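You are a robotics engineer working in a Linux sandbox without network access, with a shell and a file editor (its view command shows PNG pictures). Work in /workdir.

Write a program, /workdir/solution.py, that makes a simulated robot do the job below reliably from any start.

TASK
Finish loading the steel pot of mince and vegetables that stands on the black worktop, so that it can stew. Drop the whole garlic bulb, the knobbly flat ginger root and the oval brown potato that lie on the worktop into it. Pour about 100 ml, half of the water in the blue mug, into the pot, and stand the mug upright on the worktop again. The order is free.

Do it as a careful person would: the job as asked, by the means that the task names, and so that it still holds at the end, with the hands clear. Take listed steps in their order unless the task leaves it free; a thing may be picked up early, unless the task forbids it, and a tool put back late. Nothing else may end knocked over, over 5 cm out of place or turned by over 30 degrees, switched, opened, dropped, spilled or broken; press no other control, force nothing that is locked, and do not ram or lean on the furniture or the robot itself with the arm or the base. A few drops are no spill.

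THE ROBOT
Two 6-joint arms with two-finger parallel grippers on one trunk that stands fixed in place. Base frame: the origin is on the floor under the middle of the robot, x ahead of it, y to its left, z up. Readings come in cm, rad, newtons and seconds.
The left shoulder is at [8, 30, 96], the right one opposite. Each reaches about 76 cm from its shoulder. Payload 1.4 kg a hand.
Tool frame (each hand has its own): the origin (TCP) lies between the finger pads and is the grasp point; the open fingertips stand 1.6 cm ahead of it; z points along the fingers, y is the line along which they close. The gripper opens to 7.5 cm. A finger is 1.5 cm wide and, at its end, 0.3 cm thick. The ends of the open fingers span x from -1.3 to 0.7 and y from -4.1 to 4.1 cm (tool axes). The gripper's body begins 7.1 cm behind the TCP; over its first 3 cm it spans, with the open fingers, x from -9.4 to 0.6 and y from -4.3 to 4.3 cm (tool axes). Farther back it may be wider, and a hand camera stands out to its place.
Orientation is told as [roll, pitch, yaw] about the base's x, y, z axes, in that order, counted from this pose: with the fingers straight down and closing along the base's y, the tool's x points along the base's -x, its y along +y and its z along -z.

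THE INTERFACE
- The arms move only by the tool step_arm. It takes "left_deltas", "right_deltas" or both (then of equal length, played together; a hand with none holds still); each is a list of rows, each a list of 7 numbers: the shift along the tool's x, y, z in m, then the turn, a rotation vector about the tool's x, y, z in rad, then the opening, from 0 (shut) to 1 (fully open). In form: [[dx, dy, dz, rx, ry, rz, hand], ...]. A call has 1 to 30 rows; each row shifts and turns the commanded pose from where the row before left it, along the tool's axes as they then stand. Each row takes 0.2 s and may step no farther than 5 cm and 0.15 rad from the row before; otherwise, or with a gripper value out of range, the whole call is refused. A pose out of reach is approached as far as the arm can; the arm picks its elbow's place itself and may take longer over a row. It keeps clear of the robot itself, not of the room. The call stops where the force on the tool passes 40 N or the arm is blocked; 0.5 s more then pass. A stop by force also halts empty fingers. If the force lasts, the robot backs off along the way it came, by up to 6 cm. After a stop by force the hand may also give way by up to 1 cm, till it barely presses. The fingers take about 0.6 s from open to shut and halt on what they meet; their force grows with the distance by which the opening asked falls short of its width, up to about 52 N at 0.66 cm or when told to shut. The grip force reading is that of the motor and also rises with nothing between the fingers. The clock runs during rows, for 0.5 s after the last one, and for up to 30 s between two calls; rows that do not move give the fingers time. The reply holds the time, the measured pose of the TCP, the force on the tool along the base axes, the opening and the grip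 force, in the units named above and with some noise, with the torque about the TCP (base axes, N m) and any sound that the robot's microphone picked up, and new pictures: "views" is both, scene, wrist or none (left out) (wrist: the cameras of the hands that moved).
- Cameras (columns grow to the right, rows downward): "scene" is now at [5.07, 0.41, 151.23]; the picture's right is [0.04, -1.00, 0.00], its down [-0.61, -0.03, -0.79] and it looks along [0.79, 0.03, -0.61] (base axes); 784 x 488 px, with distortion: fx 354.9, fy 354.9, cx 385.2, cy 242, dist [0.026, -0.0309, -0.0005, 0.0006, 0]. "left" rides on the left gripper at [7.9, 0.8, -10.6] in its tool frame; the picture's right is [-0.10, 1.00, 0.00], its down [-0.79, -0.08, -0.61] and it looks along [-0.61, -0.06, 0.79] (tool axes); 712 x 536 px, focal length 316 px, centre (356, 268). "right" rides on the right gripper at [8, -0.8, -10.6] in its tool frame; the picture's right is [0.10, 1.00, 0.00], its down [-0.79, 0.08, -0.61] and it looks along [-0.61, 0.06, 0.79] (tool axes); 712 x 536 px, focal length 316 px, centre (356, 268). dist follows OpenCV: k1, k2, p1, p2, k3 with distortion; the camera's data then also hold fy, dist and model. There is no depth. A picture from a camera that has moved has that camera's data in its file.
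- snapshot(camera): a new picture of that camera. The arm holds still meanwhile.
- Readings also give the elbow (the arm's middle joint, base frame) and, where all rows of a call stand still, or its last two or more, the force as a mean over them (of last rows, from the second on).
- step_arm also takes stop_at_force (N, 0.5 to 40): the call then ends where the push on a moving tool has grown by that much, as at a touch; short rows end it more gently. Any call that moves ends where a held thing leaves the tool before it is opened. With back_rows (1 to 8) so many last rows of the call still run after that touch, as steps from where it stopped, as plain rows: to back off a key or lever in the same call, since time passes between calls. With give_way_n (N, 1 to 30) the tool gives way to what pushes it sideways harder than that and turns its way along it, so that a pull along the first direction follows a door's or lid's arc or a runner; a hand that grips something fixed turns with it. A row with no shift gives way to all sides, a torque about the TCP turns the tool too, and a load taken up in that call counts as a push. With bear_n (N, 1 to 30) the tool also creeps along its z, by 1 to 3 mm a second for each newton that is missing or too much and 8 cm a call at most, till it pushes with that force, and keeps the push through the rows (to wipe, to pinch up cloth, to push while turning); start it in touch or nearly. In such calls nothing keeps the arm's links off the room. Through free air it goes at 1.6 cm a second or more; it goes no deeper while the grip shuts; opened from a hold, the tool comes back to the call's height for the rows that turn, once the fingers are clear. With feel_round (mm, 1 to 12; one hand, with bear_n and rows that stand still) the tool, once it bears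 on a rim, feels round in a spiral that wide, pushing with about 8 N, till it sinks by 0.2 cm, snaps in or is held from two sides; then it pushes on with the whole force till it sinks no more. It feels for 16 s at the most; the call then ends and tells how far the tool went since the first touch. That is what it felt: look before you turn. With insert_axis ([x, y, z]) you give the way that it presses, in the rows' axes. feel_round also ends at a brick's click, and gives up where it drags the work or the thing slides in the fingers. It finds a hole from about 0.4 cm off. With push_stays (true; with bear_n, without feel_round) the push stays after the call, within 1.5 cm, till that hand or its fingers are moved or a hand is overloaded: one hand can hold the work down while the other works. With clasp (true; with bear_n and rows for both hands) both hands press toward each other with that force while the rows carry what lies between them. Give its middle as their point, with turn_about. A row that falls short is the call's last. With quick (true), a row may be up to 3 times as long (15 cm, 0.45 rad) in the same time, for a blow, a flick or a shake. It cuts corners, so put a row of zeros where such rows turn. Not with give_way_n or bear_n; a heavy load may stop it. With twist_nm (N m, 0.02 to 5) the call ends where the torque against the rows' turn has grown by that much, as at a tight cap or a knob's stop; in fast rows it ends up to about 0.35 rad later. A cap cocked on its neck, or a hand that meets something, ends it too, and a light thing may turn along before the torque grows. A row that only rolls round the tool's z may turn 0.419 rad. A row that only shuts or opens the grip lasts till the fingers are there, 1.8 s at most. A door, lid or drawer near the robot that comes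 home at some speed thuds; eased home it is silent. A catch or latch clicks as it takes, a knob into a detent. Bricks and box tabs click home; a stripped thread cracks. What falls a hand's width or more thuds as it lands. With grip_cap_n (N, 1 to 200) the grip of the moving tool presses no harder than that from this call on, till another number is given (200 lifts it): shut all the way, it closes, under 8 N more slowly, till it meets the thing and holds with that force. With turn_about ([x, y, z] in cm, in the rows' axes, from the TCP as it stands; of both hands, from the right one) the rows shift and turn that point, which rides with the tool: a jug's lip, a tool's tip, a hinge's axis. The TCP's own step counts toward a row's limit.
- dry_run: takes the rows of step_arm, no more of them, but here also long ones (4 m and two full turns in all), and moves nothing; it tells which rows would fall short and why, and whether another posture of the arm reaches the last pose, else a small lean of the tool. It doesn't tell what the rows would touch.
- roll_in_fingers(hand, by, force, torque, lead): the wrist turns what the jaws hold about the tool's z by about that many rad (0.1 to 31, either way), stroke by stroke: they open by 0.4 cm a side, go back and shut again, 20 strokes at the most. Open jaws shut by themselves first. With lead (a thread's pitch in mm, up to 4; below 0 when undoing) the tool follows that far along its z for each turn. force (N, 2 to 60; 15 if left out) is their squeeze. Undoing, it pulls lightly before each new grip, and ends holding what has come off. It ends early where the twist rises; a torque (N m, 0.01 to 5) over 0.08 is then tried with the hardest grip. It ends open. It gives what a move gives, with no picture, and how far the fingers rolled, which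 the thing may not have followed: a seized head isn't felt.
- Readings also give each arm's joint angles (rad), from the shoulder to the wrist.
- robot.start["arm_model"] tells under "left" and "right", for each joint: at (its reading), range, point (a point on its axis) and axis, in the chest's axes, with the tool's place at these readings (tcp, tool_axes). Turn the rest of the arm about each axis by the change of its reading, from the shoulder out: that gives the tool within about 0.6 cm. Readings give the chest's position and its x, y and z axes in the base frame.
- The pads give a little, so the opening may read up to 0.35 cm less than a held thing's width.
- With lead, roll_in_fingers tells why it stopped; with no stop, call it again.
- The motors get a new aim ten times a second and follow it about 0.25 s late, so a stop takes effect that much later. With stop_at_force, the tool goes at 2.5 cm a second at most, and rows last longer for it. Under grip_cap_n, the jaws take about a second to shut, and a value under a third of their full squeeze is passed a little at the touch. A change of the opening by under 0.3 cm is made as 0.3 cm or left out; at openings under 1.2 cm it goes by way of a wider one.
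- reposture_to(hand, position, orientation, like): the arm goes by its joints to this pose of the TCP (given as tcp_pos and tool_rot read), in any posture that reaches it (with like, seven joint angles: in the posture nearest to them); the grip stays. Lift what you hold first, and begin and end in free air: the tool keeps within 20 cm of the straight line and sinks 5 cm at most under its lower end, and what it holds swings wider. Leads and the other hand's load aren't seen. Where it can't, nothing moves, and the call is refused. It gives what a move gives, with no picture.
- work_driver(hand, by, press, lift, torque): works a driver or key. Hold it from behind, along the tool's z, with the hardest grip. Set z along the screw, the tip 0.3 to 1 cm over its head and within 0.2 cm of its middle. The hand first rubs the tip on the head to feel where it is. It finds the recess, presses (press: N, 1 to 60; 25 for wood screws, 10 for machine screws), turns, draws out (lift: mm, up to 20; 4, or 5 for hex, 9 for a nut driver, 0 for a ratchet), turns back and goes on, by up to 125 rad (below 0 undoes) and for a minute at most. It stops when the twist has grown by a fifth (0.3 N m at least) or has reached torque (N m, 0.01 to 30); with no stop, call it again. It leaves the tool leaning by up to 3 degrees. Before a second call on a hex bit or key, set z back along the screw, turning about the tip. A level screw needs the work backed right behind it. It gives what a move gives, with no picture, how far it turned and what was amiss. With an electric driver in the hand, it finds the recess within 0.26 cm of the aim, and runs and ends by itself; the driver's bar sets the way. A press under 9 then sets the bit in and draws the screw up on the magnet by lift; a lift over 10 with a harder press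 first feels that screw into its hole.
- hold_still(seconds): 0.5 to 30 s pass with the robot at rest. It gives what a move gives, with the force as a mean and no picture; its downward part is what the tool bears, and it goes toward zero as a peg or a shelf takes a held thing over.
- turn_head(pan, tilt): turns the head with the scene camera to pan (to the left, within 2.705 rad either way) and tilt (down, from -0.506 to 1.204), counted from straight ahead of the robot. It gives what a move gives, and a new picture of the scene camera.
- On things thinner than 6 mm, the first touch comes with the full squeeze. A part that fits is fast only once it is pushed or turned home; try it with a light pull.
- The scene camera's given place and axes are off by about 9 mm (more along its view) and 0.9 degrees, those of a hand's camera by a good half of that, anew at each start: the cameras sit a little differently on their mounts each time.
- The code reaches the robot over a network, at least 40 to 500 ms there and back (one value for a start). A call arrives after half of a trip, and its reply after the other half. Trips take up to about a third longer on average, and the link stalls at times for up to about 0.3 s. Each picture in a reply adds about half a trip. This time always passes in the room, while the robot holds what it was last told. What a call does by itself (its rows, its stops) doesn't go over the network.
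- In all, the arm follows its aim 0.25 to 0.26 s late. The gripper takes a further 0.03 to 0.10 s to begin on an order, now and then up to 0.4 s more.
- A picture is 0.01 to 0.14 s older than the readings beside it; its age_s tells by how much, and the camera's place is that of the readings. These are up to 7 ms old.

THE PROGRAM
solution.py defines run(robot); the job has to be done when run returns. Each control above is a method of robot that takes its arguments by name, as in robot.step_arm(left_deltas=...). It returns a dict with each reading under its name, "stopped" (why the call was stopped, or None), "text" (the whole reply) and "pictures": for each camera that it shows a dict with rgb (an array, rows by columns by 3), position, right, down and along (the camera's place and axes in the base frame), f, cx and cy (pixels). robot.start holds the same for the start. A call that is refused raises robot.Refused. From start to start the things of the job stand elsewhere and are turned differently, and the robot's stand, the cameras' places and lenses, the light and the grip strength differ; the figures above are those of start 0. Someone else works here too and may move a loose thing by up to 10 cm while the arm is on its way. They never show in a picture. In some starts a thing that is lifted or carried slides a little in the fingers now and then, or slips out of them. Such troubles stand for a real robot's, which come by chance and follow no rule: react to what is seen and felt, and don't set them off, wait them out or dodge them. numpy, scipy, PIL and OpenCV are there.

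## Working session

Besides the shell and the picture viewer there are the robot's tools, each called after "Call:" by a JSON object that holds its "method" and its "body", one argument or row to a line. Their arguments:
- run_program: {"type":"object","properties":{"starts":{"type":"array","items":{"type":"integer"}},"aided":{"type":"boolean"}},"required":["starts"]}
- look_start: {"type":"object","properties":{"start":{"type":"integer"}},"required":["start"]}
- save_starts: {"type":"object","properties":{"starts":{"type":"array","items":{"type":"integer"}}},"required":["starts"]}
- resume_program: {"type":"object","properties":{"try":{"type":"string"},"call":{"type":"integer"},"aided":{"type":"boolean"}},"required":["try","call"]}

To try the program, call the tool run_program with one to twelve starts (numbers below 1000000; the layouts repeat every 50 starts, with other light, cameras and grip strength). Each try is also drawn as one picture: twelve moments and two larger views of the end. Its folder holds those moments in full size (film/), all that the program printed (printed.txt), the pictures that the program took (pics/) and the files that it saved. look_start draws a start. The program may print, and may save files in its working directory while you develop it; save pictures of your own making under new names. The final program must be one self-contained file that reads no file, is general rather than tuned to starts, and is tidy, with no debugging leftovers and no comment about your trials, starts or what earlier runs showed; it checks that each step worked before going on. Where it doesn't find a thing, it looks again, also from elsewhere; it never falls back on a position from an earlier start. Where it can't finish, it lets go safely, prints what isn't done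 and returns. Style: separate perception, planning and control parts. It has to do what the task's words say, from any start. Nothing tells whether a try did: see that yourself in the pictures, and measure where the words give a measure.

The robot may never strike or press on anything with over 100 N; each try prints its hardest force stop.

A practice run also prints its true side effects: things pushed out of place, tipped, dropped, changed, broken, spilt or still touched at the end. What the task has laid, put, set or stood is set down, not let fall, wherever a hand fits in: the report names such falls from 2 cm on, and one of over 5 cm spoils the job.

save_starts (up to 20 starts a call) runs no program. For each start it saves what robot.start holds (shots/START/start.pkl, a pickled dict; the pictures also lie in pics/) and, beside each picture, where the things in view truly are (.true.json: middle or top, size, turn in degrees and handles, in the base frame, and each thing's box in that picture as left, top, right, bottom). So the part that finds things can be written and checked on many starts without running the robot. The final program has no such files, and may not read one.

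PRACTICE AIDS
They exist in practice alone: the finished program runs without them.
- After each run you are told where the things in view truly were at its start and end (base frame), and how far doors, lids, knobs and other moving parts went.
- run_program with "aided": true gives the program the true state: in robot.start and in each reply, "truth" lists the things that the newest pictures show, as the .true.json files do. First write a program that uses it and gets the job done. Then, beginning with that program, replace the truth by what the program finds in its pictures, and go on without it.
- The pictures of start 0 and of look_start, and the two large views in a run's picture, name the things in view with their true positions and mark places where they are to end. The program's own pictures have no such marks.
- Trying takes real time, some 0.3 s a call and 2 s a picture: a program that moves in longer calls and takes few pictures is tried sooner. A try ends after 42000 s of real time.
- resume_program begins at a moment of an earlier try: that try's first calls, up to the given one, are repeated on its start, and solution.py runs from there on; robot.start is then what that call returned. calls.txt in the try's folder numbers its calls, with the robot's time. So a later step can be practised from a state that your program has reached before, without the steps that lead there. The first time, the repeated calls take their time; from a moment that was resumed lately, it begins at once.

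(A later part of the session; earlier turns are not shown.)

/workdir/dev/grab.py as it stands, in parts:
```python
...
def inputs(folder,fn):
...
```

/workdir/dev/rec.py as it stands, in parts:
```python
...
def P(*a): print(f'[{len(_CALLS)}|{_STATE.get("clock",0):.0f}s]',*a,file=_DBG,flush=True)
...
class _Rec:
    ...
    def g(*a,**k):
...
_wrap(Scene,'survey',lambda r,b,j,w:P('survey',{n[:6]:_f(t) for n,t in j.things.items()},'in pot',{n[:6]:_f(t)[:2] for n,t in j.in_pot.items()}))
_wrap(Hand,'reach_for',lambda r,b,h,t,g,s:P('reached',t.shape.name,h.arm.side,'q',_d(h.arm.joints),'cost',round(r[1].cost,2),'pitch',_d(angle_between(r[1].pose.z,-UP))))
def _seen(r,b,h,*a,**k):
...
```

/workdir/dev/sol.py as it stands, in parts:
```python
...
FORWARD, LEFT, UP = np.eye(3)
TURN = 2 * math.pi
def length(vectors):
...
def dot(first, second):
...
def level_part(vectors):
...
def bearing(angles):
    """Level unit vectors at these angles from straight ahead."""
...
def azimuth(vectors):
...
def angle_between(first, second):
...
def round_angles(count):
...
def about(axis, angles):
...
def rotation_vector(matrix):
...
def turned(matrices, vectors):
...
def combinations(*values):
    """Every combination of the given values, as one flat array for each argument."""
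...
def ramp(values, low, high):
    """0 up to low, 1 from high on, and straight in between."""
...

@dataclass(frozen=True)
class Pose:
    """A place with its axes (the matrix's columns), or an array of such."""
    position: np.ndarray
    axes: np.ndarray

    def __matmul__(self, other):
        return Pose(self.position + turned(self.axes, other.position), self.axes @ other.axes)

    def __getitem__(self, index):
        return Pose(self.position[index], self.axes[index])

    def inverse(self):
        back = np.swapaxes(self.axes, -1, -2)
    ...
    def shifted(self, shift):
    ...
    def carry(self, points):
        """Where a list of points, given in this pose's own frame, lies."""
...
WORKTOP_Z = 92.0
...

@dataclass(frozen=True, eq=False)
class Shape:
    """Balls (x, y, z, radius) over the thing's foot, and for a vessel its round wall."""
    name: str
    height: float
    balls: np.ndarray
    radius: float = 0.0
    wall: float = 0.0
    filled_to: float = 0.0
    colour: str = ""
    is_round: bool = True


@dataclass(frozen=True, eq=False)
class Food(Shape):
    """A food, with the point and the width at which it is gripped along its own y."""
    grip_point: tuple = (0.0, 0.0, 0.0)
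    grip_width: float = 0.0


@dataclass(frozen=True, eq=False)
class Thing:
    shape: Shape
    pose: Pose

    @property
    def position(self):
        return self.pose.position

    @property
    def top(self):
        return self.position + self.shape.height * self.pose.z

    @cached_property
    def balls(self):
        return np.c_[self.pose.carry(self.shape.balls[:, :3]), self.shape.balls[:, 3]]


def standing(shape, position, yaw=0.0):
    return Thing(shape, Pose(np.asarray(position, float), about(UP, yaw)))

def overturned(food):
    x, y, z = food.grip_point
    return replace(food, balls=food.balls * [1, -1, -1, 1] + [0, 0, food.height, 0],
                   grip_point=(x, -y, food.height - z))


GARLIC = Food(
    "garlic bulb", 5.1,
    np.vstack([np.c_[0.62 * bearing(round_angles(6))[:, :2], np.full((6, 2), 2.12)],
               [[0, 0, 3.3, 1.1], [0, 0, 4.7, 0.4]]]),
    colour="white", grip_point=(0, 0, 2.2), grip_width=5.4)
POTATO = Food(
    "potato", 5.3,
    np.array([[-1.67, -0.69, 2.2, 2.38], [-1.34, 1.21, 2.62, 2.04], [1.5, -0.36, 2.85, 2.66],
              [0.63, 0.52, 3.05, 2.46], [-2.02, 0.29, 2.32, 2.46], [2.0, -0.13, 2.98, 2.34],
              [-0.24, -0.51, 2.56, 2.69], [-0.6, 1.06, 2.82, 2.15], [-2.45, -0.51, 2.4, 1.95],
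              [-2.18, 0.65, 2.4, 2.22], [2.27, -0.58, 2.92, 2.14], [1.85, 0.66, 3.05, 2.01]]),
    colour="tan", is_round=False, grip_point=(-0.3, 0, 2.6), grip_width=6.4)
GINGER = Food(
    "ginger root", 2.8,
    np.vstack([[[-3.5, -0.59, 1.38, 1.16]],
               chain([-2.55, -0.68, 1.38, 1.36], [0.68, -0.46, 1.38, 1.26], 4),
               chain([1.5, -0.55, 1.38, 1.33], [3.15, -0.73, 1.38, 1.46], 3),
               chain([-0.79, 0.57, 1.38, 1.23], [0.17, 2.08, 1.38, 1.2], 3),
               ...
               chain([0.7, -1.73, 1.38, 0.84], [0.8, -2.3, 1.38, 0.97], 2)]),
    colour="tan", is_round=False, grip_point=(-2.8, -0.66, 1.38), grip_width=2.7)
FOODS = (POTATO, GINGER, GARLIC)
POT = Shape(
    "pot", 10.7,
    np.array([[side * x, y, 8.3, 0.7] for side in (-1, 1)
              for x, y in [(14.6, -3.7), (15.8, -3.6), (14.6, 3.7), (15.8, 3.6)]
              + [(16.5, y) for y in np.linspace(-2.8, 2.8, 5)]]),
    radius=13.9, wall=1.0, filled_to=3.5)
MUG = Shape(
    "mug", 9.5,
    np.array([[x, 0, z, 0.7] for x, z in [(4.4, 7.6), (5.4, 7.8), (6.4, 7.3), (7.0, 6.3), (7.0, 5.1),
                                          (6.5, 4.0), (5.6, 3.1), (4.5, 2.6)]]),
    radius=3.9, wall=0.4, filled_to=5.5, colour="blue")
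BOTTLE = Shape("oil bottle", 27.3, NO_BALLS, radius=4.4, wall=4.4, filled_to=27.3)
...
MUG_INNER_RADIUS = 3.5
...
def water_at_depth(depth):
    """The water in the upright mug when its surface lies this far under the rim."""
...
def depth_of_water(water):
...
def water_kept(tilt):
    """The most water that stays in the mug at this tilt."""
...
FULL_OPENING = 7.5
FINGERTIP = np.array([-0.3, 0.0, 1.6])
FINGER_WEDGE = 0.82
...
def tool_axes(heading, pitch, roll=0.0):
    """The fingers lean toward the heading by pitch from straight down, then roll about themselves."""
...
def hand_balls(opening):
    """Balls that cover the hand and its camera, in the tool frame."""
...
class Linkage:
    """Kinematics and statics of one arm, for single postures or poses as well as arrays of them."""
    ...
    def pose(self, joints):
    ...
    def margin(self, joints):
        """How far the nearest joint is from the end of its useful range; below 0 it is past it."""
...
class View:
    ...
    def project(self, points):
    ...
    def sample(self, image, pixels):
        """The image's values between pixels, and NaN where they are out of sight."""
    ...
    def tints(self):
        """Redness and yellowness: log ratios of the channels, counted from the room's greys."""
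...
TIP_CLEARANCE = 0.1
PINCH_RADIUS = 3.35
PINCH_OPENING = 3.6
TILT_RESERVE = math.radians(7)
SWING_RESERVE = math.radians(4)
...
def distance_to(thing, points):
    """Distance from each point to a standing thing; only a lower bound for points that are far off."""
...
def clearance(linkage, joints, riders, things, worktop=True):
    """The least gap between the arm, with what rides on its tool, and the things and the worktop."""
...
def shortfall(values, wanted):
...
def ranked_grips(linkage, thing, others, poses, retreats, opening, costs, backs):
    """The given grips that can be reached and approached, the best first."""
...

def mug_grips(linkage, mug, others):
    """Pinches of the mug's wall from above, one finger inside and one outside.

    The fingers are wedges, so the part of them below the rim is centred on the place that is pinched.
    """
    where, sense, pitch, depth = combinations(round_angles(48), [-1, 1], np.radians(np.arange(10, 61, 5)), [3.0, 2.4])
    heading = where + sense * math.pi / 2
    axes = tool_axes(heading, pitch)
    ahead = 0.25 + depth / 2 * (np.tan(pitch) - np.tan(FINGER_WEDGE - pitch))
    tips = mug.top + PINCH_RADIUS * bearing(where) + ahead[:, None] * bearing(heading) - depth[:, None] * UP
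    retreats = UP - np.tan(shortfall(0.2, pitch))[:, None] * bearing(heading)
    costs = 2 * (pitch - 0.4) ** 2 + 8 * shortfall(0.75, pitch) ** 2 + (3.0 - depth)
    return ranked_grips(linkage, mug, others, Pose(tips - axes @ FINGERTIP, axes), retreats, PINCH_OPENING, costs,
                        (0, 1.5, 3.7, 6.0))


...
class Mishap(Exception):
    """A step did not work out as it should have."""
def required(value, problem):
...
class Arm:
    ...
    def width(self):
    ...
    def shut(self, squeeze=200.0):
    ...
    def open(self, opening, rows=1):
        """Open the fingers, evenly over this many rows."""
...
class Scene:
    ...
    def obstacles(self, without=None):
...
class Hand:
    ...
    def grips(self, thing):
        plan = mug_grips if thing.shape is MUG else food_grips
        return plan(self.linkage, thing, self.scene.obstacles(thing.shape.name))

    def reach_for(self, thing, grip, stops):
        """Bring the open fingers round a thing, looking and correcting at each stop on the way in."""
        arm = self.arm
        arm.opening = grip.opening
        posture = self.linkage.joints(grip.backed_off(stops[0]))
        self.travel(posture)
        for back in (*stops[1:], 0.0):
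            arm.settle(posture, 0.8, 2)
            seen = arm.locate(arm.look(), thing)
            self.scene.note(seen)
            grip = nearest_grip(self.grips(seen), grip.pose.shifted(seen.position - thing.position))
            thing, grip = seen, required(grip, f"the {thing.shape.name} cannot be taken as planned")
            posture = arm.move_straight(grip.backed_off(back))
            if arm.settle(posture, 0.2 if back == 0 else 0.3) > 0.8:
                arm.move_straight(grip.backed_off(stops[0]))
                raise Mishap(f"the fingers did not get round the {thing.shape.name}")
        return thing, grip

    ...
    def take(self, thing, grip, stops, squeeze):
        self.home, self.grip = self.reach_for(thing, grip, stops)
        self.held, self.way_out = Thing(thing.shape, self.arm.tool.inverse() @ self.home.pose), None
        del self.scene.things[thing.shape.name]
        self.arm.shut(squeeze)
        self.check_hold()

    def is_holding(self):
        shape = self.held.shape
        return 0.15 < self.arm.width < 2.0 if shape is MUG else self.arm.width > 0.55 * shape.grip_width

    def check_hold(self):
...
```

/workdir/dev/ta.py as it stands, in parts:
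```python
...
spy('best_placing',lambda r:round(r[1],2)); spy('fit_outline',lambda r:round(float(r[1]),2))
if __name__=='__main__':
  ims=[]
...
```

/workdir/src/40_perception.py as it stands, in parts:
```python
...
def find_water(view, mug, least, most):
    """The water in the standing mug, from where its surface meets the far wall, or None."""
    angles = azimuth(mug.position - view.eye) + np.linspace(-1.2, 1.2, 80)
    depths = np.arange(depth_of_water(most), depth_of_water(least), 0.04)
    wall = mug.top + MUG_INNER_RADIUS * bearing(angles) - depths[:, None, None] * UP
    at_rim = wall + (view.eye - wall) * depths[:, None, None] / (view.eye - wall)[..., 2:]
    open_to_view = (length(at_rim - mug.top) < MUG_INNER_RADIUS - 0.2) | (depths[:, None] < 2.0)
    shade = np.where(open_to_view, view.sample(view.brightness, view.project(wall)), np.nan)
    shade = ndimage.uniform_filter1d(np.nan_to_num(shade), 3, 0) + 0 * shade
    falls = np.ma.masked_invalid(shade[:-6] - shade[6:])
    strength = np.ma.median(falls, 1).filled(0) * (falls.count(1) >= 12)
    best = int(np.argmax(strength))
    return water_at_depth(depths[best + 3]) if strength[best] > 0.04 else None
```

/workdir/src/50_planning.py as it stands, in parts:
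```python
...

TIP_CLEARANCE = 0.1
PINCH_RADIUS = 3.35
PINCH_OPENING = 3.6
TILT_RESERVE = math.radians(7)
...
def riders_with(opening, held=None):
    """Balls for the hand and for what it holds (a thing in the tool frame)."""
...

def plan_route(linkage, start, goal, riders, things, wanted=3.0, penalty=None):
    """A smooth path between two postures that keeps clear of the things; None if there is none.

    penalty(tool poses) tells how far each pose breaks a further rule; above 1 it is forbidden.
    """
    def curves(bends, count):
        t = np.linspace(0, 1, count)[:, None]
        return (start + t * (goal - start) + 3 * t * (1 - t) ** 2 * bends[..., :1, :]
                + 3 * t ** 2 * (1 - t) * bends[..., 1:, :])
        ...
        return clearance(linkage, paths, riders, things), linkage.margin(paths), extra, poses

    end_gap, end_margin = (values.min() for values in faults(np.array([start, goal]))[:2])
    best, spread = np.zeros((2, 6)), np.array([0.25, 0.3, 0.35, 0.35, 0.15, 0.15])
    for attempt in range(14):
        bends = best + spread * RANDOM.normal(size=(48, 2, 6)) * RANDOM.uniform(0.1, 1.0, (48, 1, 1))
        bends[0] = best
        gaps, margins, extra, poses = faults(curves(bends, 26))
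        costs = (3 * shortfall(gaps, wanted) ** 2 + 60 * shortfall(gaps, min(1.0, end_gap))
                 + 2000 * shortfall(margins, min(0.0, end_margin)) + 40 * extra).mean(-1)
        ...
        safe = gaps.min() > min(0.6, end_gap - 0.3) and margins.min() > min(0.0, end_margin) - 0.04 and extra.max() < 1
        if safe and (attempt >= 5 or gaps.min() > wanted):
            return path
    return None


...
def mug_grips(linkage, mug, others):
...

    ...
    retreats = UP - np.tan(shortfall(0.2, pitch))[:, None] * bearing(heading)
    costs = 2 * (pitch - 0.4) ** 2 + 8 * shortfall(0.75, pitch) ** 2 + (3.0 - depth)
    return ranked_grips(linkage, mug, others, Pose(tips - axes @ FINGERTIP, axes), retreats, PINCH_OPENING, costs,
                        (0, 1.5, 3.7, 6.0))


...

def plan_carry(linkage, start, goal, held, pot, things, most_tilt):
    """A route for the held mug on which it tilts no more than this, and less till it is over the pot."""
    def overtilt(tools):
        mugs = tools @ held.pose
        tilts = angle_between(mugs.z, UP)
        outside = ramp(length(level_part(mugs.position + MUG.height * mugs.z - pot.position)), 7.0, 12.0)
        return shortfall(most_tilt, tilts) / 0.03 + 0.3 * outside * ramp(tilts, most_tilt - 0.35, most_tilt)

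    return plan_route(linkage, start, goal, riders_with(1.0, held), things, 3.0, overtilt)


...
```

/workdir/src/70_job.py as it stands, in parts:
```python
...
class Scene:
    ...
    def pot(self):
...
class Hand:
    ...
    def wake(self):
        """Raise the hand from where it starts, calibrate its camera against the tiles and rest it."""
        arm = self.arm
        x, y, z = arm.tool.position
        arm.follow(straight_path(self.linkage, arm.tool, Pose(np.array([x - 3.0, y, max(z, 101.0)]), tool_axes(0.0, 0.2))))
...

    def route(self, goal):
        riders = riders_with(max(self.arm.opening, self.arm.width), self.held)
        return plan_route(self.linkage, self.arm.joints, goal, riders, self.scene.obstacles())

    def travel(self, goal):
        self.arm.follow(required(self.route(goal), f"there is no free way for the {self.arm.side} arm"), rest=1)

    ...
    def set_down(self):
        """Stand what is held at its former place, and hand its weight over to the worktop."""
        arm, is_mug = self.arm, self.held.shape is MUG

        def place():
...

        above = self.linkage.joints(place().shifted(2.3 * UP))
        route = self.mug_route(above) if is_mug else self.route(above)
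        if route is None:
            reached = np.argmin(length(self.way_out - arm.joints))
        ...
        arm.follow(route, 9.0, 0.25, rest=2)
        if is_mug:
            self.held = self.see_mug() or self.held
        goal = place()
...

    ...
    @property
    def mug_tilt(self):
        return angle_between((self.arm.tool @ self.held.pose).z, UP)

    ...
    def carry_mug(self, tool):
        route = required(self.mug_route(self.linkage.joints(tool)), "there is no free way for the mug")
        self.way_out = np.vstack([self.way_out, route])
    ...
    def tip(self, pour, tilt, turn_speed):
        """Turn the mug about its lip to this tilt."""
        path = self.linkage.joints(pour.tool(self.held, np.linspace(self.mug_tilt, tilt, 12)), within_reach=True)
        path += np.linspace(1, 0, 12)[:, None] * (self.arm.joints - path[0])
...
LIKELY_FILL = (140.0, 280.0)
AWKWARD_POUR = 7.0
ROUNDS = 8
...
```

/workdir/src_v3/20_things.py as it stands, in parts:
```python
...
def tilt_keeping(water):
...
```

View /workdir/view/s.png

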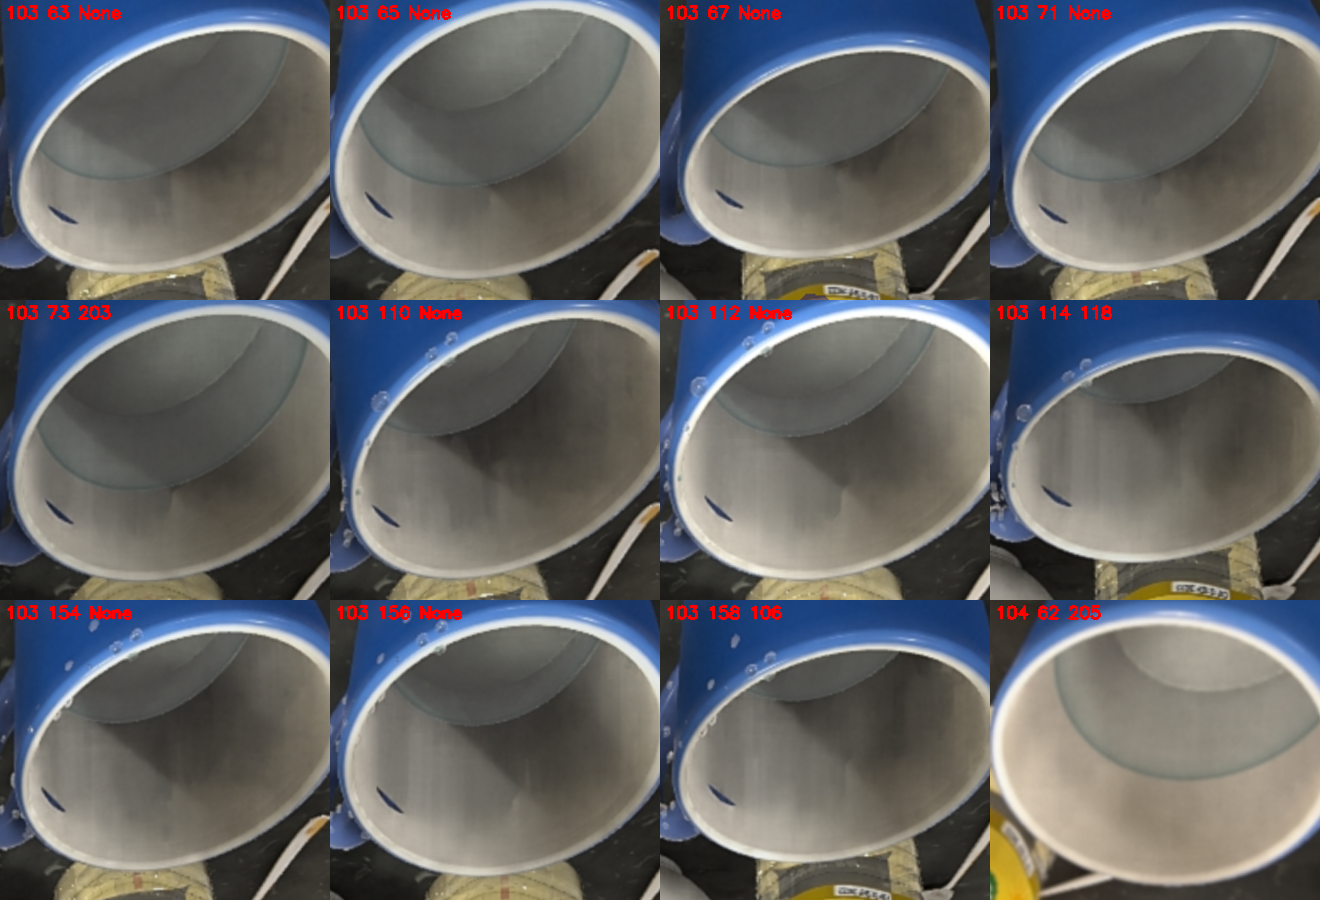

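```bash
cd /workdir; cat > dev/tw2.py <<'EOF'
import sys,time,glob; sys.path.insert(0,'/workdir/dev')
import sol; from sol import *
from grab import inputs
np.set_printoptions(suppress=True,precision=3,linewidth=200)
def prof(view,mug,least,most):
    angles = azimuth(mug.position - view.eye) + np.linspace(-1.2, 1.2, 80)
    depths = np.arange(depth_of_water(most), depth_of_water(least), 0.04)
    wall = mug.top + MUG_INNER_RADIUS * bearing(angles) - depths[:, None, None] * UP
    at_rim = wall + (view.eye - wall) * depths[:, None, None] / (view.eye - wall)[..., 2:]
    ok = (length(at_rim - mug.top) < MUG_INNER_RADIUS - 0.2) | (depths[:, None] < 2.0)
    def falls(img):
        shade = np.where(ok, view.sample(img, view.project(wall)), np.nan)
        shade = ndimage.uniform_filter1d(np.nan_to_num(shade), 3, 0) + 0 * shade
        return np.ma.masked_invalid(shade[:-6] - shade[6:])
    b=falls(view.brightness); t=falls(view.tints[0]); out={}
    for n,f in dict(tint=t,absb=abs(b),mix=4*t+abs(b)).items():
        s=np.ma.median(f,1).filled(0)*(f.count(1)>=12); k=int(np.argmax(s)); far=np.abs(np.arange(len(s))-k)>12
        out[n]='%3.0f %.3f/%.3f'%(water_at_depth(depths[k+3]),s[k],s[far].max())
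    return out
for f in sorted(glob.glob('/workdir/runs/01[13]*/inputs.pkl')):
    r=f.split('/')[-2]
    for c in inputs('/workdir/runs/'+r,'find_water'):
        print(r,c['i'],c['res'] and round(c['res']),prof(*c['args']))
EOF
python3 dev/tw2.py; python3 -c "
import sys; sys.path.insert(0,'dev'); from sol import *
print([(t,round(water_kept(math.radians(t)))) for t in range(58,70)])"
```

```text
011_start14 88 205 {'tint': '206 0.063/0.001', 'absb': '205 0.162/0.043', 'mix': '206 0.404/0.045'}
011_start14 131 98 {'tint': '101 0.048/0.002', 'absb': '101 0.115/0.041', 'mix': '101 0.346/0.040'}
011_start18 67 206 {'tint': '206 0.068/0.001', 'absb': '206 0.223/0.028', 'mix': '206 0.496/0.026'}
011_start18 93 206 {'tint': '206 0.076/0.005', 'absb': '206 0.205/0.047', 'mix': '206 0.492/0.043'}
011_start18 134 101 {'tint': '104 0.050/0.003', 'absb': '101 0.130/0.100', 'mix': '101 0.319/0.100'}
011_start50 79 205 {'tint': '205 0.064/0.001', 'absb': '205 0.200/0.038', 'mix': '205 0.460/0.038'}
011_start50 101 205 {'tint': '203 0.057/0.003', 'absb': '205 0.176/0.047', 'mix': '205 0.406/0.039'}
011_start50 134 205 {'tint': '203 0.073/0.003', 'absb': '205 0.239/0.083', 'mix': '205 0.530/0.086'}
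011_start50 178 98 {'tint': '100 0.051/0.004', 'absb': ' 98 0.121/0.033', 'mix': ' 98 0.303/0.041'}
011_start54 87 205 {'tint': '206 0.073/0.002', 'absb': '205 0.191/0.025', 'mix': '205 0.483/0.026'}
011_start54 109 205 {'tint': '205 0.080/0.003', 'absb': '205 0.257/0.165', 'mix': '205 0.580/0.177'}
011_start54 122 205 {'tint': '206 0.077/0.006', 'absb': '205 0.238/0.144', 'mix': '206 0.549/0.163'}
011_start54 135 206 {'tint': '206 0.082/0.005', 'absb': '206 0.251/0.158', 'mix': '206 0.576/0.178'}
011_start54 154 206 {'tint': '206 0.078/0.005', 'absb': '206 0.261/0.165', 'mix': '206 0.567/0.173'}
011_start54 174 206 {'tint': '206 0.085/0.005', 'absb': '206 0.268/0.030', 'mix': '206 0.610/0.040'}
011_start54 181 206 {'tint': '206 0.073/0.003', 'absb': '206 0.241/0.105', 'mix': '206 0.527/0.126'}
011_start54 188 206 {'tint': '206 0.081/0.011', 'absb': '206 0.273/0.028', 'mix': '206 0.598/0.072'}
013_start100 67 205 {'tint': '206 0.047/0.002', 'absb': '206 0.129/0.060', 'mix': '206 0.315/0.062'}
013_start100 97 205 {'tint': '205 0.068/0.006', 'absb': '205 0.231/0.086', 'mix': '205 0.506/0.108'}
013_start100 143 104 {'tint': '106 0.053/0.003', 'absb': '104 0.130/0.043', 'mix': '104 0.349/0.054'}
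013_start101 62 206 {'tint': '206 0.074/0.003', 'absb': '206 0.225/0.032', 'mix': '206 0.524/0.041'}
013_start101 101 106 {'tint': '108 0.060/0.001', 'absb': '108 0.205/0.055', 'mix': '108 0.429/0.043'}
013_start102 61 203 {'tint': '206 0.046/0.002', 'absb': '206 0.090/0.035', 'mix': '205 0.269/0.042'}
013_start102 81 205 {'tint': '203 0.068/0.003', 'absb': '205 0.175/0.125', 'mix': '203 0.445/0.138'}
013_start102 121 112 {'tint': '112 0.056/0.005', 'absb': '112 0.153/0.103', 'mix': '112 0.381/0.115'}
013_start103 63 None {'tint': '206 0.056/0.003', 'absb': '206 0.126/0.044', 'mix': '206 0.349/0.048'}
013_start103 65 None {'tint': '197 0.056/0.003', 'absb': '197 0.098/0.030', 'mix': '197 0.326/0.038'}
013_start103 67 None {'tint': '203 0.055/0.002', 'absb': '203 0.147/0.038', 'mix': '205 0.374/0.050'}
013_start103 71 None {'tint': '206 0.054/0.002', 'absb': '206 0.119/0.034', 'mix': '206 0.333/0.044'}
013_start103 73 203 {'tint': '205 0.062/0.003', 'absb': '205 0.115/0.036', 'mix': '205 0.354/0.039'}
013_start103 110 None {'tint': '109 0.031/0.003', 'absb': '109 0.294/0.021', 'mix': '109 0.416/0.036'}
013_start103 112 None {'tint': '106 0.041/0.002', 'absb': '108 0.107/0.050', 'mix': '106 0.290/0.055'}
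013_start103 114 118 {'tint': '109 0.044/0.002', 'absb': '108 0.140/0.041', 'mix': '109 0.308/0.046'}
013_start103 154 None {'tint': ' 92 0.035/0.003', 'absb': ' 92 0.229/0.025', 'mix': ' 92 0.377/0.034'}
013_start103 156 None {'tint': ' 95 0.039/0.002', 'absb': ' 95 0.139/0.037', 'mix': ' 94 0.319/0.043'}
013_start103 158 106 {'tint': ' 95 0.040/0.003', 'absb': ' 95 0.213/0.029', 'mix': ' 95 0.359/0.047'}
013_start104 62 205 {'tint': '206 0.068/0.002', 'absb': '205 0.185/0.028', 'mix': '206 0.449/0.022'}
013_start104 101 92 {'tint': ' 92 0.053/0.004', 'absb': ' 92 0.144/0.132', 'mix': ' 92 0.355/0.150'}
013_start105 67 205 {'tint': '205 0.077/0.003', 'absb': '205 0.213/0.022', 'mix': '205 0.519/0.027'}
013_start105 110 109 {'tint': '111 0.047/0.009', 'absb': ' 35 0.116/0.060', 'mix': '109 0.251/0.154'}
[(58, 132), (59, 126), (60, 120), (61, 114), (62, 108), (63, 102), (64, 97), (65, 91), (66, 86), (67, 81), (68, 75), (69, 70)]
```

```bash
cd /workdir; python3 - <<'EOF'
def sub(path, old, new):
    s=open(path).read()
    assert s.count(old)==1, (path, old, s.count(old))
    open(path,'w').write(s.replace(old,new))
PE='src/40_perception.py'
sub(PE,'''    """The water in the standing mug, from where its surface meets the far wall, or None."""''','''    """The water in the standing mug, from where its green tint begins on the far wall, or None."""''')
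sub(PE,'''    shade = np.where(open_to_view, view.sample(view.brightness, view.project(wall)), np.nan)
    shade = ndimage.uniform_filter1d(np.nan_to_num(shade), 3, 0) + 0 * shade
    falls = np.ma.masked_invalid(shade[:-6] - shade[6:])
''','''    redness = np.where(open_to_view, view.sample(view.tints[0], view.project(wall)), np.nan)
    redness = redness[:-2] + redness[1:-1] + redness[2:]
    falls = np.ma.masked_invalid(redness[:-6] - redness[6:]) / 3
''')
sub(PE,'''water_at_depth(depths[best + 3]) if strength[best] > 0.04 else None''','''water_at_depth(depths[best + 4]) if strength[best] > 0.018 else None''')
EOF
python3 dev/build.py; python3 dev/tw.py 013_start103 013_start104 | cut -c1-50; python3 dev/t4.py 013_start104 013_start102 013_start100 013_start101 013_start105 | cut -c1-120
```

```text
013_start103 63 old None new 206 eye az -158 el 42
013_start103 65 old None new 197 eye az -157 el 47
013_start103 67 old None new 203 eye az -165 el 40
013_start103 71 old None new 206 eye az -157 el 42
013_start103 73 old 203 new 205 eye az -161 el 48 
013_start103 110 old None new 109 eye az -155 el 4
013_start103 112 old None new 106 eye az -164 el 4
013_start103 114 old 118 new 109 eye az -171 el 38
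013_start103 154 old None new 92 eye az -157 el 44
013_start103 156 old None new 95 eye az -169 el 47
013_start103 158 old 106 new 95 eye az -169 el 39 
013_start104 62 old 205 new 206 eye az -139 el 42 
013_start104 101 old 92 new 92 eye az -141 el 44 d
013_start104 69 True old 0.7 new 0.7 truth 1 centre err [-0.12  0.55 -0.31] 0.4s
013_start104 72 False old 3.4 new 4.0 truth 4 centre err [-0.31  0.53 -0.19] 0.3s
013_start104 76 False old 38.5 new 39.0 truth 39 centre err [-0.37  0.11 -0.23] 0.2s
013_start104 79 False old 55.8 new 55.9 truth 58 centre err [-0.56 -0.09 -0.31] 0.4s
013_start104 86 False old 6.8 new 6.7 truth 8 centre err [-0.2   0.69 -0.25] 0.3s
013_start102 68 True old 2.3 new 2.3 truth 1 centre err [ 1.89 -1.02 -0.12] 0.4s
013_start102 71 False old 10.8 new 10.8 truth 8 centre err [ 1.64 -1.2   0.05] 0.3s
013_start102 88 True old 2.8 new 2.8 truth 1 centre err [ 1.99 -0.92 -0.14] 0.4s
013_start102 91 False old 4.8 new 4.8 truth 3 centre err [ 1.92 -1.06 -0.08] 0.3s
013_start102 95 False old 39.9 new 39.9 truth 39 centre err [ 1.86 -0.95 -0.01] 0.4s
013_start102 100 False old 58.7 new 58.7 truth 57 centre err [ 1.63 -0.89  0.02] 0.3s
013_start102 108 False old 1.4 new 1.4 truth 1 centre err [ 1.69 -0.99 -0.15] 0.3s
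013_start100 78 True old 0.9 new 0.9 truth 0 centre err [-0.02  0.46 -0.37] 0.3s
013_start100 81 False old 1.0 new 1.0 truth 1 centre err [0.09 0.34 0.25] 0.3s
013_start100 84 False old 1.3 new 1.3 truth 1 centre err [-0.05  0.5  -0.1 ] 0.3s
013_start100 107 True old 0.2 new 0.2 truth 0 centre err [-0.13  0.38 -0.09] 0.3s
013_start100 111 False old 4.2 new 4.2 truth 3 centre err [-0.01  0.48  0.14] 0.3s
013_start100 115 False old 39.0 new 39.0 truth 39 centre err [ 0.05  0.74 -0.14] 0.3s
013_start100 119 False old 58.5 new 58.5 truth 58 centre err [-0.06  0.77 -0.07] 0.3s
013_start100 128 False old 2.9 new 2.9 truth 2 centre err [-0.12  0.48 -0.02] 0.3s
013_start101 69 True old 0.2 new 0.2 truth 1 centre err [ 0.33 -0.42 -0.15] 0.4s
013_start101 72 False old 0.8 new 0.8 truth 1 centre err [ 0.29 -0.38 -0.07] 0.3s
013_start101 76 False old 41.3 new 41.3 truth 41 centre err [ 0.59 -0.64  0.03] 0.3s
013_start101 80 False old 57.9 new 57.9 truth 58 centre err [ 0.48 -0.33  0.21] 0.3s
013_start101 89 False old 0.5 new 0.5 truth 0 centre err [ 0.15 -0.39 -0.17] 0.3s
013_start105 77 True old 1.4 new 1.4 truth 1 centre err [-0.02  0.21  0.18] 0.3s
013_start105 81 False old 0.8 new 0.8 truth 1 centre err [0.04 0.12 0.18] 0.3s
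013_start105 85 False old 40.3 new 40.3 truth 40 centre err [-0.27  0.16  0.33] 0.3s
013_start105 89 False old 58.3 new 58.3 truth 58 centre err [-0.17 -0.12  0.21] 0.3s
013_start105 97 False old 1.1 new 1.1 truth 1 centre err [-0.24  0.1  -0.05] 0.3s
```

View /workdir/view/s.png

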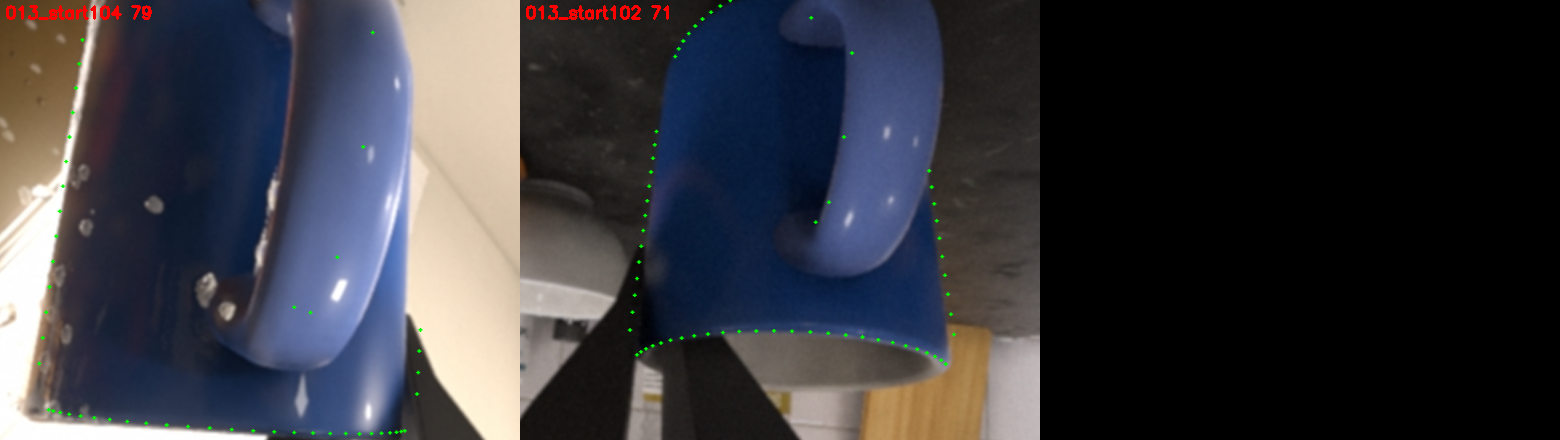

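```bash
cd /workdir; python3 - <<'EOF'
def sub(path, old, new):
    s=open(path).read()
    assert s.count(old)==1, (path, old, s.count(old))
    open(path,'w').write(s.replace(old,new))
T='src/20_things.py'; C='src/60_control.py'; J='src/70_job.py'; PL='src/50_planning.py'; PE='src/40_perception.py'
sub(T,'''@dataclass(frozen=True, eq=False)
class Food(Shape):
    """A food, with the point and the width at which it is gripped along its own y."""
    grip_point: tuple = (0.0, 0.0, 0.0)
    grip_width: float = 0.0
''','''@dataclass(frozen=True)
class Hold:
    """A place where a food can be pinched: the point between the jaws, the direction along them, the width."""
    point: tuple
    along: float
    width: float
    cost: float = 0.0


@dataclass(frozen=True, eq=False)
class Food(Shape):
    holds: tuple = ()
''')
sub(T,'''    x, y, z = food.grip_point
    return replace(food, balls=food.balls * [1, -1, -1, 1] + [0, 0, food.height, 0],
                   grip_point=(x, -y, food.height - z))
''','''    holds = [replace(hold, point=food.height * UP + np.multiply(hold.point, [1, -1, -1]), along=-hold.along)
             for hold in food.holds]
    return replace(food, balls=food.balls * [1, -1, -1, 1] + [0, 0, food.height, 0], holds=tuple(holds))
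''')
sub(T,'grip_point=(0, 0, 2.2), grip_width=5.4)','holds=(Hold((0, 0, 2.2), 0.0, 5.4),))')
sub(T,'grip_point=(-0.3, 0, 2.6), grip_width=6.4)','holds=(Hold((-0.3, 0, 2.6), 0.0, 6.4),))')
sub(T,'''    colour="tan", is_round=False, grip_point=(-2.8, -0.66, 1.38), grip_width=2.7)''','''    colour="tan", is_round=False,
    holds=(Hold((-2.8, -0.66, 1.38), 0.0, 2.7), Hold((3.34, 0.18, 1.38), -0.21, 4.8, 0.3),
           Hold((1.8, 1.8, 1.38), 1.4, 5.7, 0.8),
           Hold((-3.0, -0.64, 1.38), -0.4, 2.7, 1.0), Hold((-3.0, -0.64, 1.38), 0.4, 2.7, 1.0)))''')
s=open(PL).read()
a=s.index('@dataclass(frozen=True, eq=False)\nclass Grip:'); b=s.index('def mug_grips(')
s=s[:a]+'''@dataclass(frozen=True, eq=False)
class Grip:
    """A way to take a thing: the tool's pose, the direction in which it backs off, and the width pinched."""
    pose: Pose
    retreat: np.ndarray
    width: float
    cost: float

    @property
    def opening(self):
        return opening_for(self.width)

    def backed_off(self, distance):
        return self.pose.shifted(distance * self.retreat)


def opening_for(width):
    return float(np.clip(width + 2.4, PINCH_OPENING, FULL_OPENING))


def usable_grips(linkage, thing, others, poses, retreats, width, costs, backs):
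    """Those of the given grips that can be reached and approached, with what that costs added."""
    stops = [poses.shifted(back * retreats) for back in backs] + [poses.shifted(1.2 * UP)]
    joints = np.stack([linkage.joints(stop) for stop in stops], 1)
    margins = linkage.margin(joints).min(-1)
    kept = np.flatnonzero(margins > 0.02)
    hand = hand_balls(opening_for(width))
    gaps = clearance(linkage, joints[kept], hand, others, worktop=False).min(-1)
    own_gaps = clearance(linkage, joints[kept, :-1], hand, [thing], worktop=False).min(-1)
    floor_gaps = clearance(linkage, joints[kept, 0], hand[hand[:, 2] < -3], [])
    costs = (costs[kept] + 1.5 * shortfall(gaps, 1.6) ** 2 + 1.5 * shortfall(np.minimum(own_gaps, floor_gaps), 1.0) ** 2
             + 6 * shortfall(margins[kept], 0.2) + 0.1 * joints[kept, 0, 5] ** 2 + 0.2 * joints[kept, 0, 4] ** 2)
    return [Grip(poses[index], retreats[index], width, cost)
            for index, cost, gap in zip(kept, costs, np.min([gaps, own_gaps, floor_gaps], 0)) if gap > 0.05]


def nearest_grip(grips, pose):
    """A good one of the grips that differs little from the pose, or None."""
    changes = [length(rotation_vector(grip.pose.axes @ pose.axes.T)) + length(grip.pose.position - pose.position) / 8
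               for grip in grips]
    near = [(grip.cost + 15 * change, grip) for grip, change in zip(grips, changes) if change < 0.7]
    return min(near, key=lambda choice: choice[0])[1] if near else None


def food_grips(linkage, food, hold, others):
    """Grips at one of a food's holds, as deep between the fingers as the worktop allows."""
    along = azimuth(food.pose.axes[:, 0]) + hold.along
    headings = round_angles(36) if food.shape.is_round else along + np.array([0, math.pi])
    heading, pitch, lean = combinations(headings, np.radians(np.arange(-25, 61, 5)), np.radians(np.arange(-25, 26, 5)))
    axes = about(UP, heading) @ about(FORWARD, lean) @ tool_axes(0.0, pitch)
    target = food.pose.carry(np.array([hold.point]))[0]
    corners = np.array([(x, side * (opening_for(hold.width) / 2 + 0.3), 0) for x in (-1, 1) for side in (-1, 1)])
    inward = np.array([-0.3, 0, -1.0])
    to_low_corner = -np.clip(axes[:, 2, :1], -0.4, 0.4) * FORWARD
    lowest = (axes[:, 2] @ corners.T).min(-1) - dot(axes[:, 2], to_low_corner)
    room, rise = target[2] + lowest - WORKTOP_Z - TIP_CLEARANCE, axes[:, 2] @ inward
    depth = np.clip(room / rise, 0.3, 1.6)
    raised = shortfall(room, depth * rise)
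    positions = target - turned(axes, FINGERTIP + to_low_corner + depth[:, None] * inward) + raised[:, None] * UP
    costs = (hold.cost + 6 * lean ** 2 + 1.5 * (pitch - 0.3) ** 2 + 4 * raised
             + 0.5 * shortfall(depth, 1.5) + 2 * shortfall(depth, 1.0))
    return usable_grips(linkage, food, others, Pose(positions, axes), -axes[..., 2], hold.width, costs, (0, 2, 4.5, 7))


'''+s[b:]
open(PL,'w').write(s)
sub(PL,'''    return ranked_grips(linkage, mug, others, Pose(tips - axes @ FINGERTIP, axes), retreats, PINCH_OPENING, costs,
                        (0, 1.5, 3.7, 6.0))
''','''    poses = Pose(tips - axes @ FINGERTIP, axes)
    return usable_grips(linkage, mug, others, poses, retreats, PINCH_WIDTH, costs, (0, 1.5, 3.7, 6.0))


def plan_grips(linkage, thing, others):
    """The ways to take a thing, the best first."""
    if thing.shape is MUG:
        grips = mug_grips(linkage, thing, others)
    else:
        grips = [grip for hold in thing.shape.holds for grip in food_grips(linkage, thing, hold, others)]
    return sorted(grips, key=lambda grip: grip.cost)
''')
sub(PL,'PINCH_OPENING = 3.6\n','PINCH_WIDTH = 0.7\nPINCH_OPENING = 3.6\n')
sub(J,'''        plan = mug_grips if thing.shape is MUG else food_grips
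        return plan(self.linkage, thing, self.scene.obstacles(thing.shape.name))
''','''        return plan_grips(self.linkage, thing, self.scene.obstacles(thing.shape.name))
''')
sub(J,'''        self.arm.shut(squeeze)
        self.check_hold()

    def is_holding(self):
        shape = self.held.shape
        return 0.15 < self.arm.width < 2.0 if shape is MUG else self.arm.width > 0.55 * shape.grip_width
''','''        self.arm.shut(squeeze)
        if not 0.55 * self.grip.width < self.arm.width < self.grip.width + 1.2:
            raise Mishap(f"the fingers have not shut on the {thing.shape.name} as they should")

    def is_holding(self):
        return self.arm.width > 0.2
''')
sub(J,'''            thing, grip = seen, required(grip, f"the {thing.shape.name} cannot be taken as planned")
''','''            thing, grip = seen, required(grip, f"the {thing.shape.name} cannot be taken as planned")
            arm.opening = grip.opening
''')
EOF
python3 dev/build.py; cat > dev/mc.py <<'EOF'
import sys,time; sys.path.insert(0,'/workdir/dev')
import sol; from sol import *
from collections import Counter
rng=np.random.default_rng(1); L=[Linkage('right'),Linkage('left')]
pots=[(63.9,10),(56,1.9),(54.4,10),(51,1.2),(56,10),(51,3.9),(66,10),(60,17)]
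def scene():
    px,py=pots[rng.integers(len(pots))]; P=lambda x,y:np.array([px+x,py+y,92.])
    return {POT.name:standing(POT,P(0,0),math.pi/2),MUG.name:standing(MUG,P(rng.uniform(-9,1),rng.uniform(-38,-26)),rng.uniform(0,TURN)),
      BOTTLE.name:standing(BOTTLE,P(14.5,-33)),GARLIC.name:standing(GARLIC,P(-13,12)),GINGER.name:standing(GINGER,P(-11,-15)),
      POTATO.name:standing(POTATO,P(rng.uniform(-15,-6),rng.uniform(-34,-24)),rng.uniform(0,TURN))}
if __name__=='__main__':
  for food in FOODS:
    res=[]; t0=time.time()
    while len(res)<80:
        s=scene(); th=s.pop(food.name)
        for f in FOODS[:FOODS.index(food)]: s.pop(f.name)
        p=th.position+rng.uniform(2,10)*bearing(rng.uniform(0,TURN)); th=standing(food if food.is_round or rng.random()<.7 else overturned(food),p,rng.uniform(0,TURN))
        if p[0]<s[POT.name].position[0]-15: continue
        gap=min((distance_to(o,th.balls[:,:3])-th.balls[:,3]).min() for o in s.values())
        if gap<-0.6: continue
        best=min([g for l in L for g in plan_grips(l,th,list(s.values()))[:1]],key=lambda g:g.cost,default=None)
        res.append((gap,best.cost if best else 99,best.width if best else 0))
    r=np.array(res); print(food.name,'%.1fs each'%((time.time()-t0)/80),Counter(r[:,2].tolist()))
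    for lo,hi in((-1,.5),(.5,2),(2,4),(4,99)):
        k=(r[:,0]>=lo)&(r[:,0]<hi); print('  gap',lo,hi,'n',k.sum(),'none',(r[k,1]>50).sum(),'cost>3',((r[k,1]>3)&(r[k,1]<50)).sum())
EOF
python3 dev/mc.py
```

```text
potato 0.0s each Counter({6.4: 73, 0.0: 7})
  gap -1 0.5 n 25 none 7 cost>3 5
  gap 0.5 2 n 26 none 0 cost>3 4
  gap 2 4 n 15 none 0 cost>3 1
  gap 4 99 n 14 none 0 cost>3 0
ginger root 0.3s each Counter({2.7: 52, 5.7: 21, 4.8: 7})
  gap -1 0.5 n 10 none 0 cost>3 4
  gap 0.5 2 n 18 none 0 cost>3 5
  gap 2 4 n 23 none 0 cost>3 7
  gap 4 99 n 29 none 0 cost>3 0
garlic bulb 1.0s each Counter({5.4: 80})
  gap -1 0.5 n 14 none 0 cost>3 3
  gap 0.5 2 n 14 none 0 cost>3 0
  gap 2 4 n 22 none 0 cost>3 0
  gap 4 99 n 30 none 0 cost>3 0
```

```bash
cd /workdir; python3 - <<'EOF'
def sub(path, old, new):
    s=open(path).read()
    assert s.count(old)==1, (path, old, s.count(old))
    open(path,'w').write(s.replace(old,new))
T='src/20_things.py'; C='src/60_control.py'; J='src/70_job.py'; PL='src/50_planning.py'; PE='src/40_perception.py'
sub(PL,'''    costs = 2 * (pitch - 0.4) ** 2 + 8 * shortfall(0.75, pitch) ** 2 + (3.0 - depth)
''','''    costs = 2 * (pitch - FINGER_WEDGE / 2) ** 2 + 20 * shortfall(0.66, pitch) + (3.0 - depth)
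''')
sub(PL,'''def plan_carry(linkage, start, goal, held, pot, things, most_tilt):
    """A route for the held mug on which it tilts no more than this, and less till it is over the pot."""
    def overtilt(tools):
        mugs = tools @ held.pose
        tilts = angle_between(mugs.z, UP)
        outside = ramp(length(level_part(mugs.position + MUG.height * mugs.z - pot.position)), 7.0, 12.0)
        return shortfall(most_tilt, tilts) / 0.03 + 0.3 * outside * ramp(tilts, most_tilt - 0.35, most_tilt)

    return plan_route(linkage, start, goal, riders_with(1.0, held), things, 3.0, overtilt)
''','''def plan_carry(linkage, start, goal, riders, held, pot, things, most_tilt):
    """A route for a held thing that keeps it back from the worktop's edge.

    It tilts no more than most_tilt, and less till it is over the pot.
    """
    foremost = (linkage.pose(np.array([start, goal])) @ held.pose).position[:, 0].min() - 0.5

    def penalty(tools):
        poses = tools @ held.pose
        tilts = angle_between(poses.z, UP)
        outside = ramp(length(level_part(poses.position + held.shape.height * poses.z - pot.position)), 7.0, 12.0)
        return (shortfall(most_tilt, tilts) / 0.03 + 0.3 * outside * ramp(tilts, most_tilt - 0.35, most_tilt)
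                + 0.5 * ramp(poses.position[..., 0], foremost, foremost - 4.0))

    return plan_route(linkage, start, goal, riders, things, penalty)
''')
sub(PL,'def plan_route(linkage, start, goal, riders, things, wanted=3.0, penalty=None):','def plan_route(linkage, start, goal, riders, things, penalty=None):')
sub(PL,'shortfall(gaps, wanted) ** 2 + 60','shortfall(gaps, ROUTE_GAP) ** 2 + 60')
sub(PL,'gaps.min() > wanted):','gaps.min() > ROUTE_GAP):')
sub(PL,'TIP_CLEARANCE = 0.1\n','ROUTE_GAP = 3.0\nTIP_CLEARANCE = 0.1\n')
sub(J,'''        riders = riders_with(max(self.arm.opening, self.arm.width), self.held)
        return plan_route(self.linkage, self.arm.joints, goal, riders, self.scene.obstacles())
''','''        arm, things = self.arm, self.scene.obstacles()
        riders = riders_with(max(arm.opening, arm.width), self.held)
        if self.held is None:
            return plan_route(self.linkage, arm.joints, goal, riders, things)
        most_tilt = max(tilt_keeping(self.water) - TILT_RESERVE, self.tilt) + 0.01 if self.held.shape is MUG else TURN
        return plan_carry(self.linkage, arm.joints, goal, riders, self.held, self.scene.pot, things, most_tilt)
''')
sub(J,'''    @property
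    def mug_tilt(self):
        return angle_between((self.arm.tool @ self.held.pose).z, UP)

    def mug_route(self, goal):
        most_tilt = max(tilt_keeping(self.water) - TILT_RESERVE, self.mug_tilt) + 0.01
        return plan_carry(self.linkage, self.arm.joints, goal, self.held, self.scene.pot, self.scene.obstacles(), most_tilt)

''','')
sub(J,'''    def is_holding(self):''','''    @property
    def tilt(self):
        return angle_between((self.arm.tool @ self.held.pose).z, UP)

    def is_holding(self):''')
sub(J,'''        arm, is_mug = self.arm, self.held.shape is MUG
''','''        arm = self.arm
''')
sub(J,'''        above = self.linkage.joints(place().shifted(2.3 * UP))
        route = self.mug_route(above) if is_mug else self.route(above)
''','''        route = self.route(self.linkage.joints(place().shifted(2.3 * UP)))
''')
sub(J,'        if is_mug:\n','        if self.held.shape is MUG:\n')
sub(J,'required(self.mug_route(','required(self.route(')
sub(J,'np.linspace(self.mug_tilt,','np.linspace(self.tilt,')
sub(J,'AWKWARD_POUR = 7.0','AWKWARD_POUR = 5.0')
s=open('dev/rec.py').read().replace('mug_tilt','tilt').replace("'cost',round(r[1].cost,2),","'cost',round(r[1].cost,2),'width',r[1].width,"); open('dev/rec.py','w').write(s)
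EOF
python3 dev/build.py rec; python3 -c "import solution"; rm -f dbg.txt; cat dev/tq.py | head -30
```

```text
import sys,time; sys.path.insert(0,'/workdir/dev')
from tp import *
from multiprocessing import Pool
def rate(lk,o,waters=(206,106)):
    mug=o['mug']; oth=[t for n,t in o.items() if n!='mug']; kinds={}
    for g in mug_grips(lk,mug,oth):
        side=dot(g.pose.position-mug.position,g.pose.axes[:,1])>0
        kinds.setdefault((side,round(float(angle_between(g.pose.z,-UP))/.1)),g)
    ch=[]
    for g in list(kinds.values())[:12]:
        held=Thing(MUG,g.pose.inverse()@mug.pose); lift=strain_cost(lk,lk.joints(g.backed_off(2.3)),mug_load(held,waters[0]))
        p,c=plan_pour(lk,held,waters,o['pot'],oth); ch.append((g.cost+.5*lift+c,g,p,c,lift,held))
    return min(ch,key=lambda c:c[0]) if ch else None
def show(lk,o,r):
    if r is None: return 'no grip'
    tot,g,p,c,lift,held=r
    s=f'T{tot:5.1f} g{g.cost:.1f} p{np.degrees(angle_between(g.pose.z,-UP)):.0f} l{lift:.1f} '
    if p is None: return s
    q=lk.joints(p.tool(held,np.radians([39,66]))); d=p.lip-o['pot'].position
    return s+f'lip({d[0]:.0f},{d[1]:.0f},{d[2]-10.7:.0f}) dir{np.degrees(p.direction):.0f} fp{np.degrees(p.lip_angle-azimuth(held.pose.inverse().position))%360:.0f} el{np.degrees(q[:,2]).min():.0f} lag{np.degrees(lk.lag(q[0],mug_load(held,206))):.1f},{np.degrees(lk.lag(q[1],mug_load(held,106))):.1f}'
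def one(s):
    o=scene(s); front=min(o[n].position[0] for n in ('potato','ginger root','garlic bulb'))
    for n in ('potato','ginger root','garlic bulb'): o.pop(n)
    for lk in L.values(): lk.offsets[3]=np.radians(float(sys.argv[1]))
    t0=time.time(); r=rate(L['right'],o); line=f'{s:2d} D{length(o["pot"].position-[8,-30,92]):.0f} R '+show(L['right'],o,r); t0=time.time()-t0
    place=handover_place(L['right'],o['mug'],o['pot'],front); oth=[t for n,t in o.items() if n!='mug']
    g=mug_grips(L['right'],o['mug'],oth)[0]; held=Thing(MUG,g.pose.inverse()@o['mug'].pose)
    tool,c=plan_stand(L['right'],held,mug_load(held,206),place,front,oth); o['mug']=Thing(MUG,tool@held.pose)
    return line+f' || st{c:.1f} L '+show(L['left'],o,rate(L['left'],o))+f' {t0:.0f}s'
if __name__=='__main__':
```

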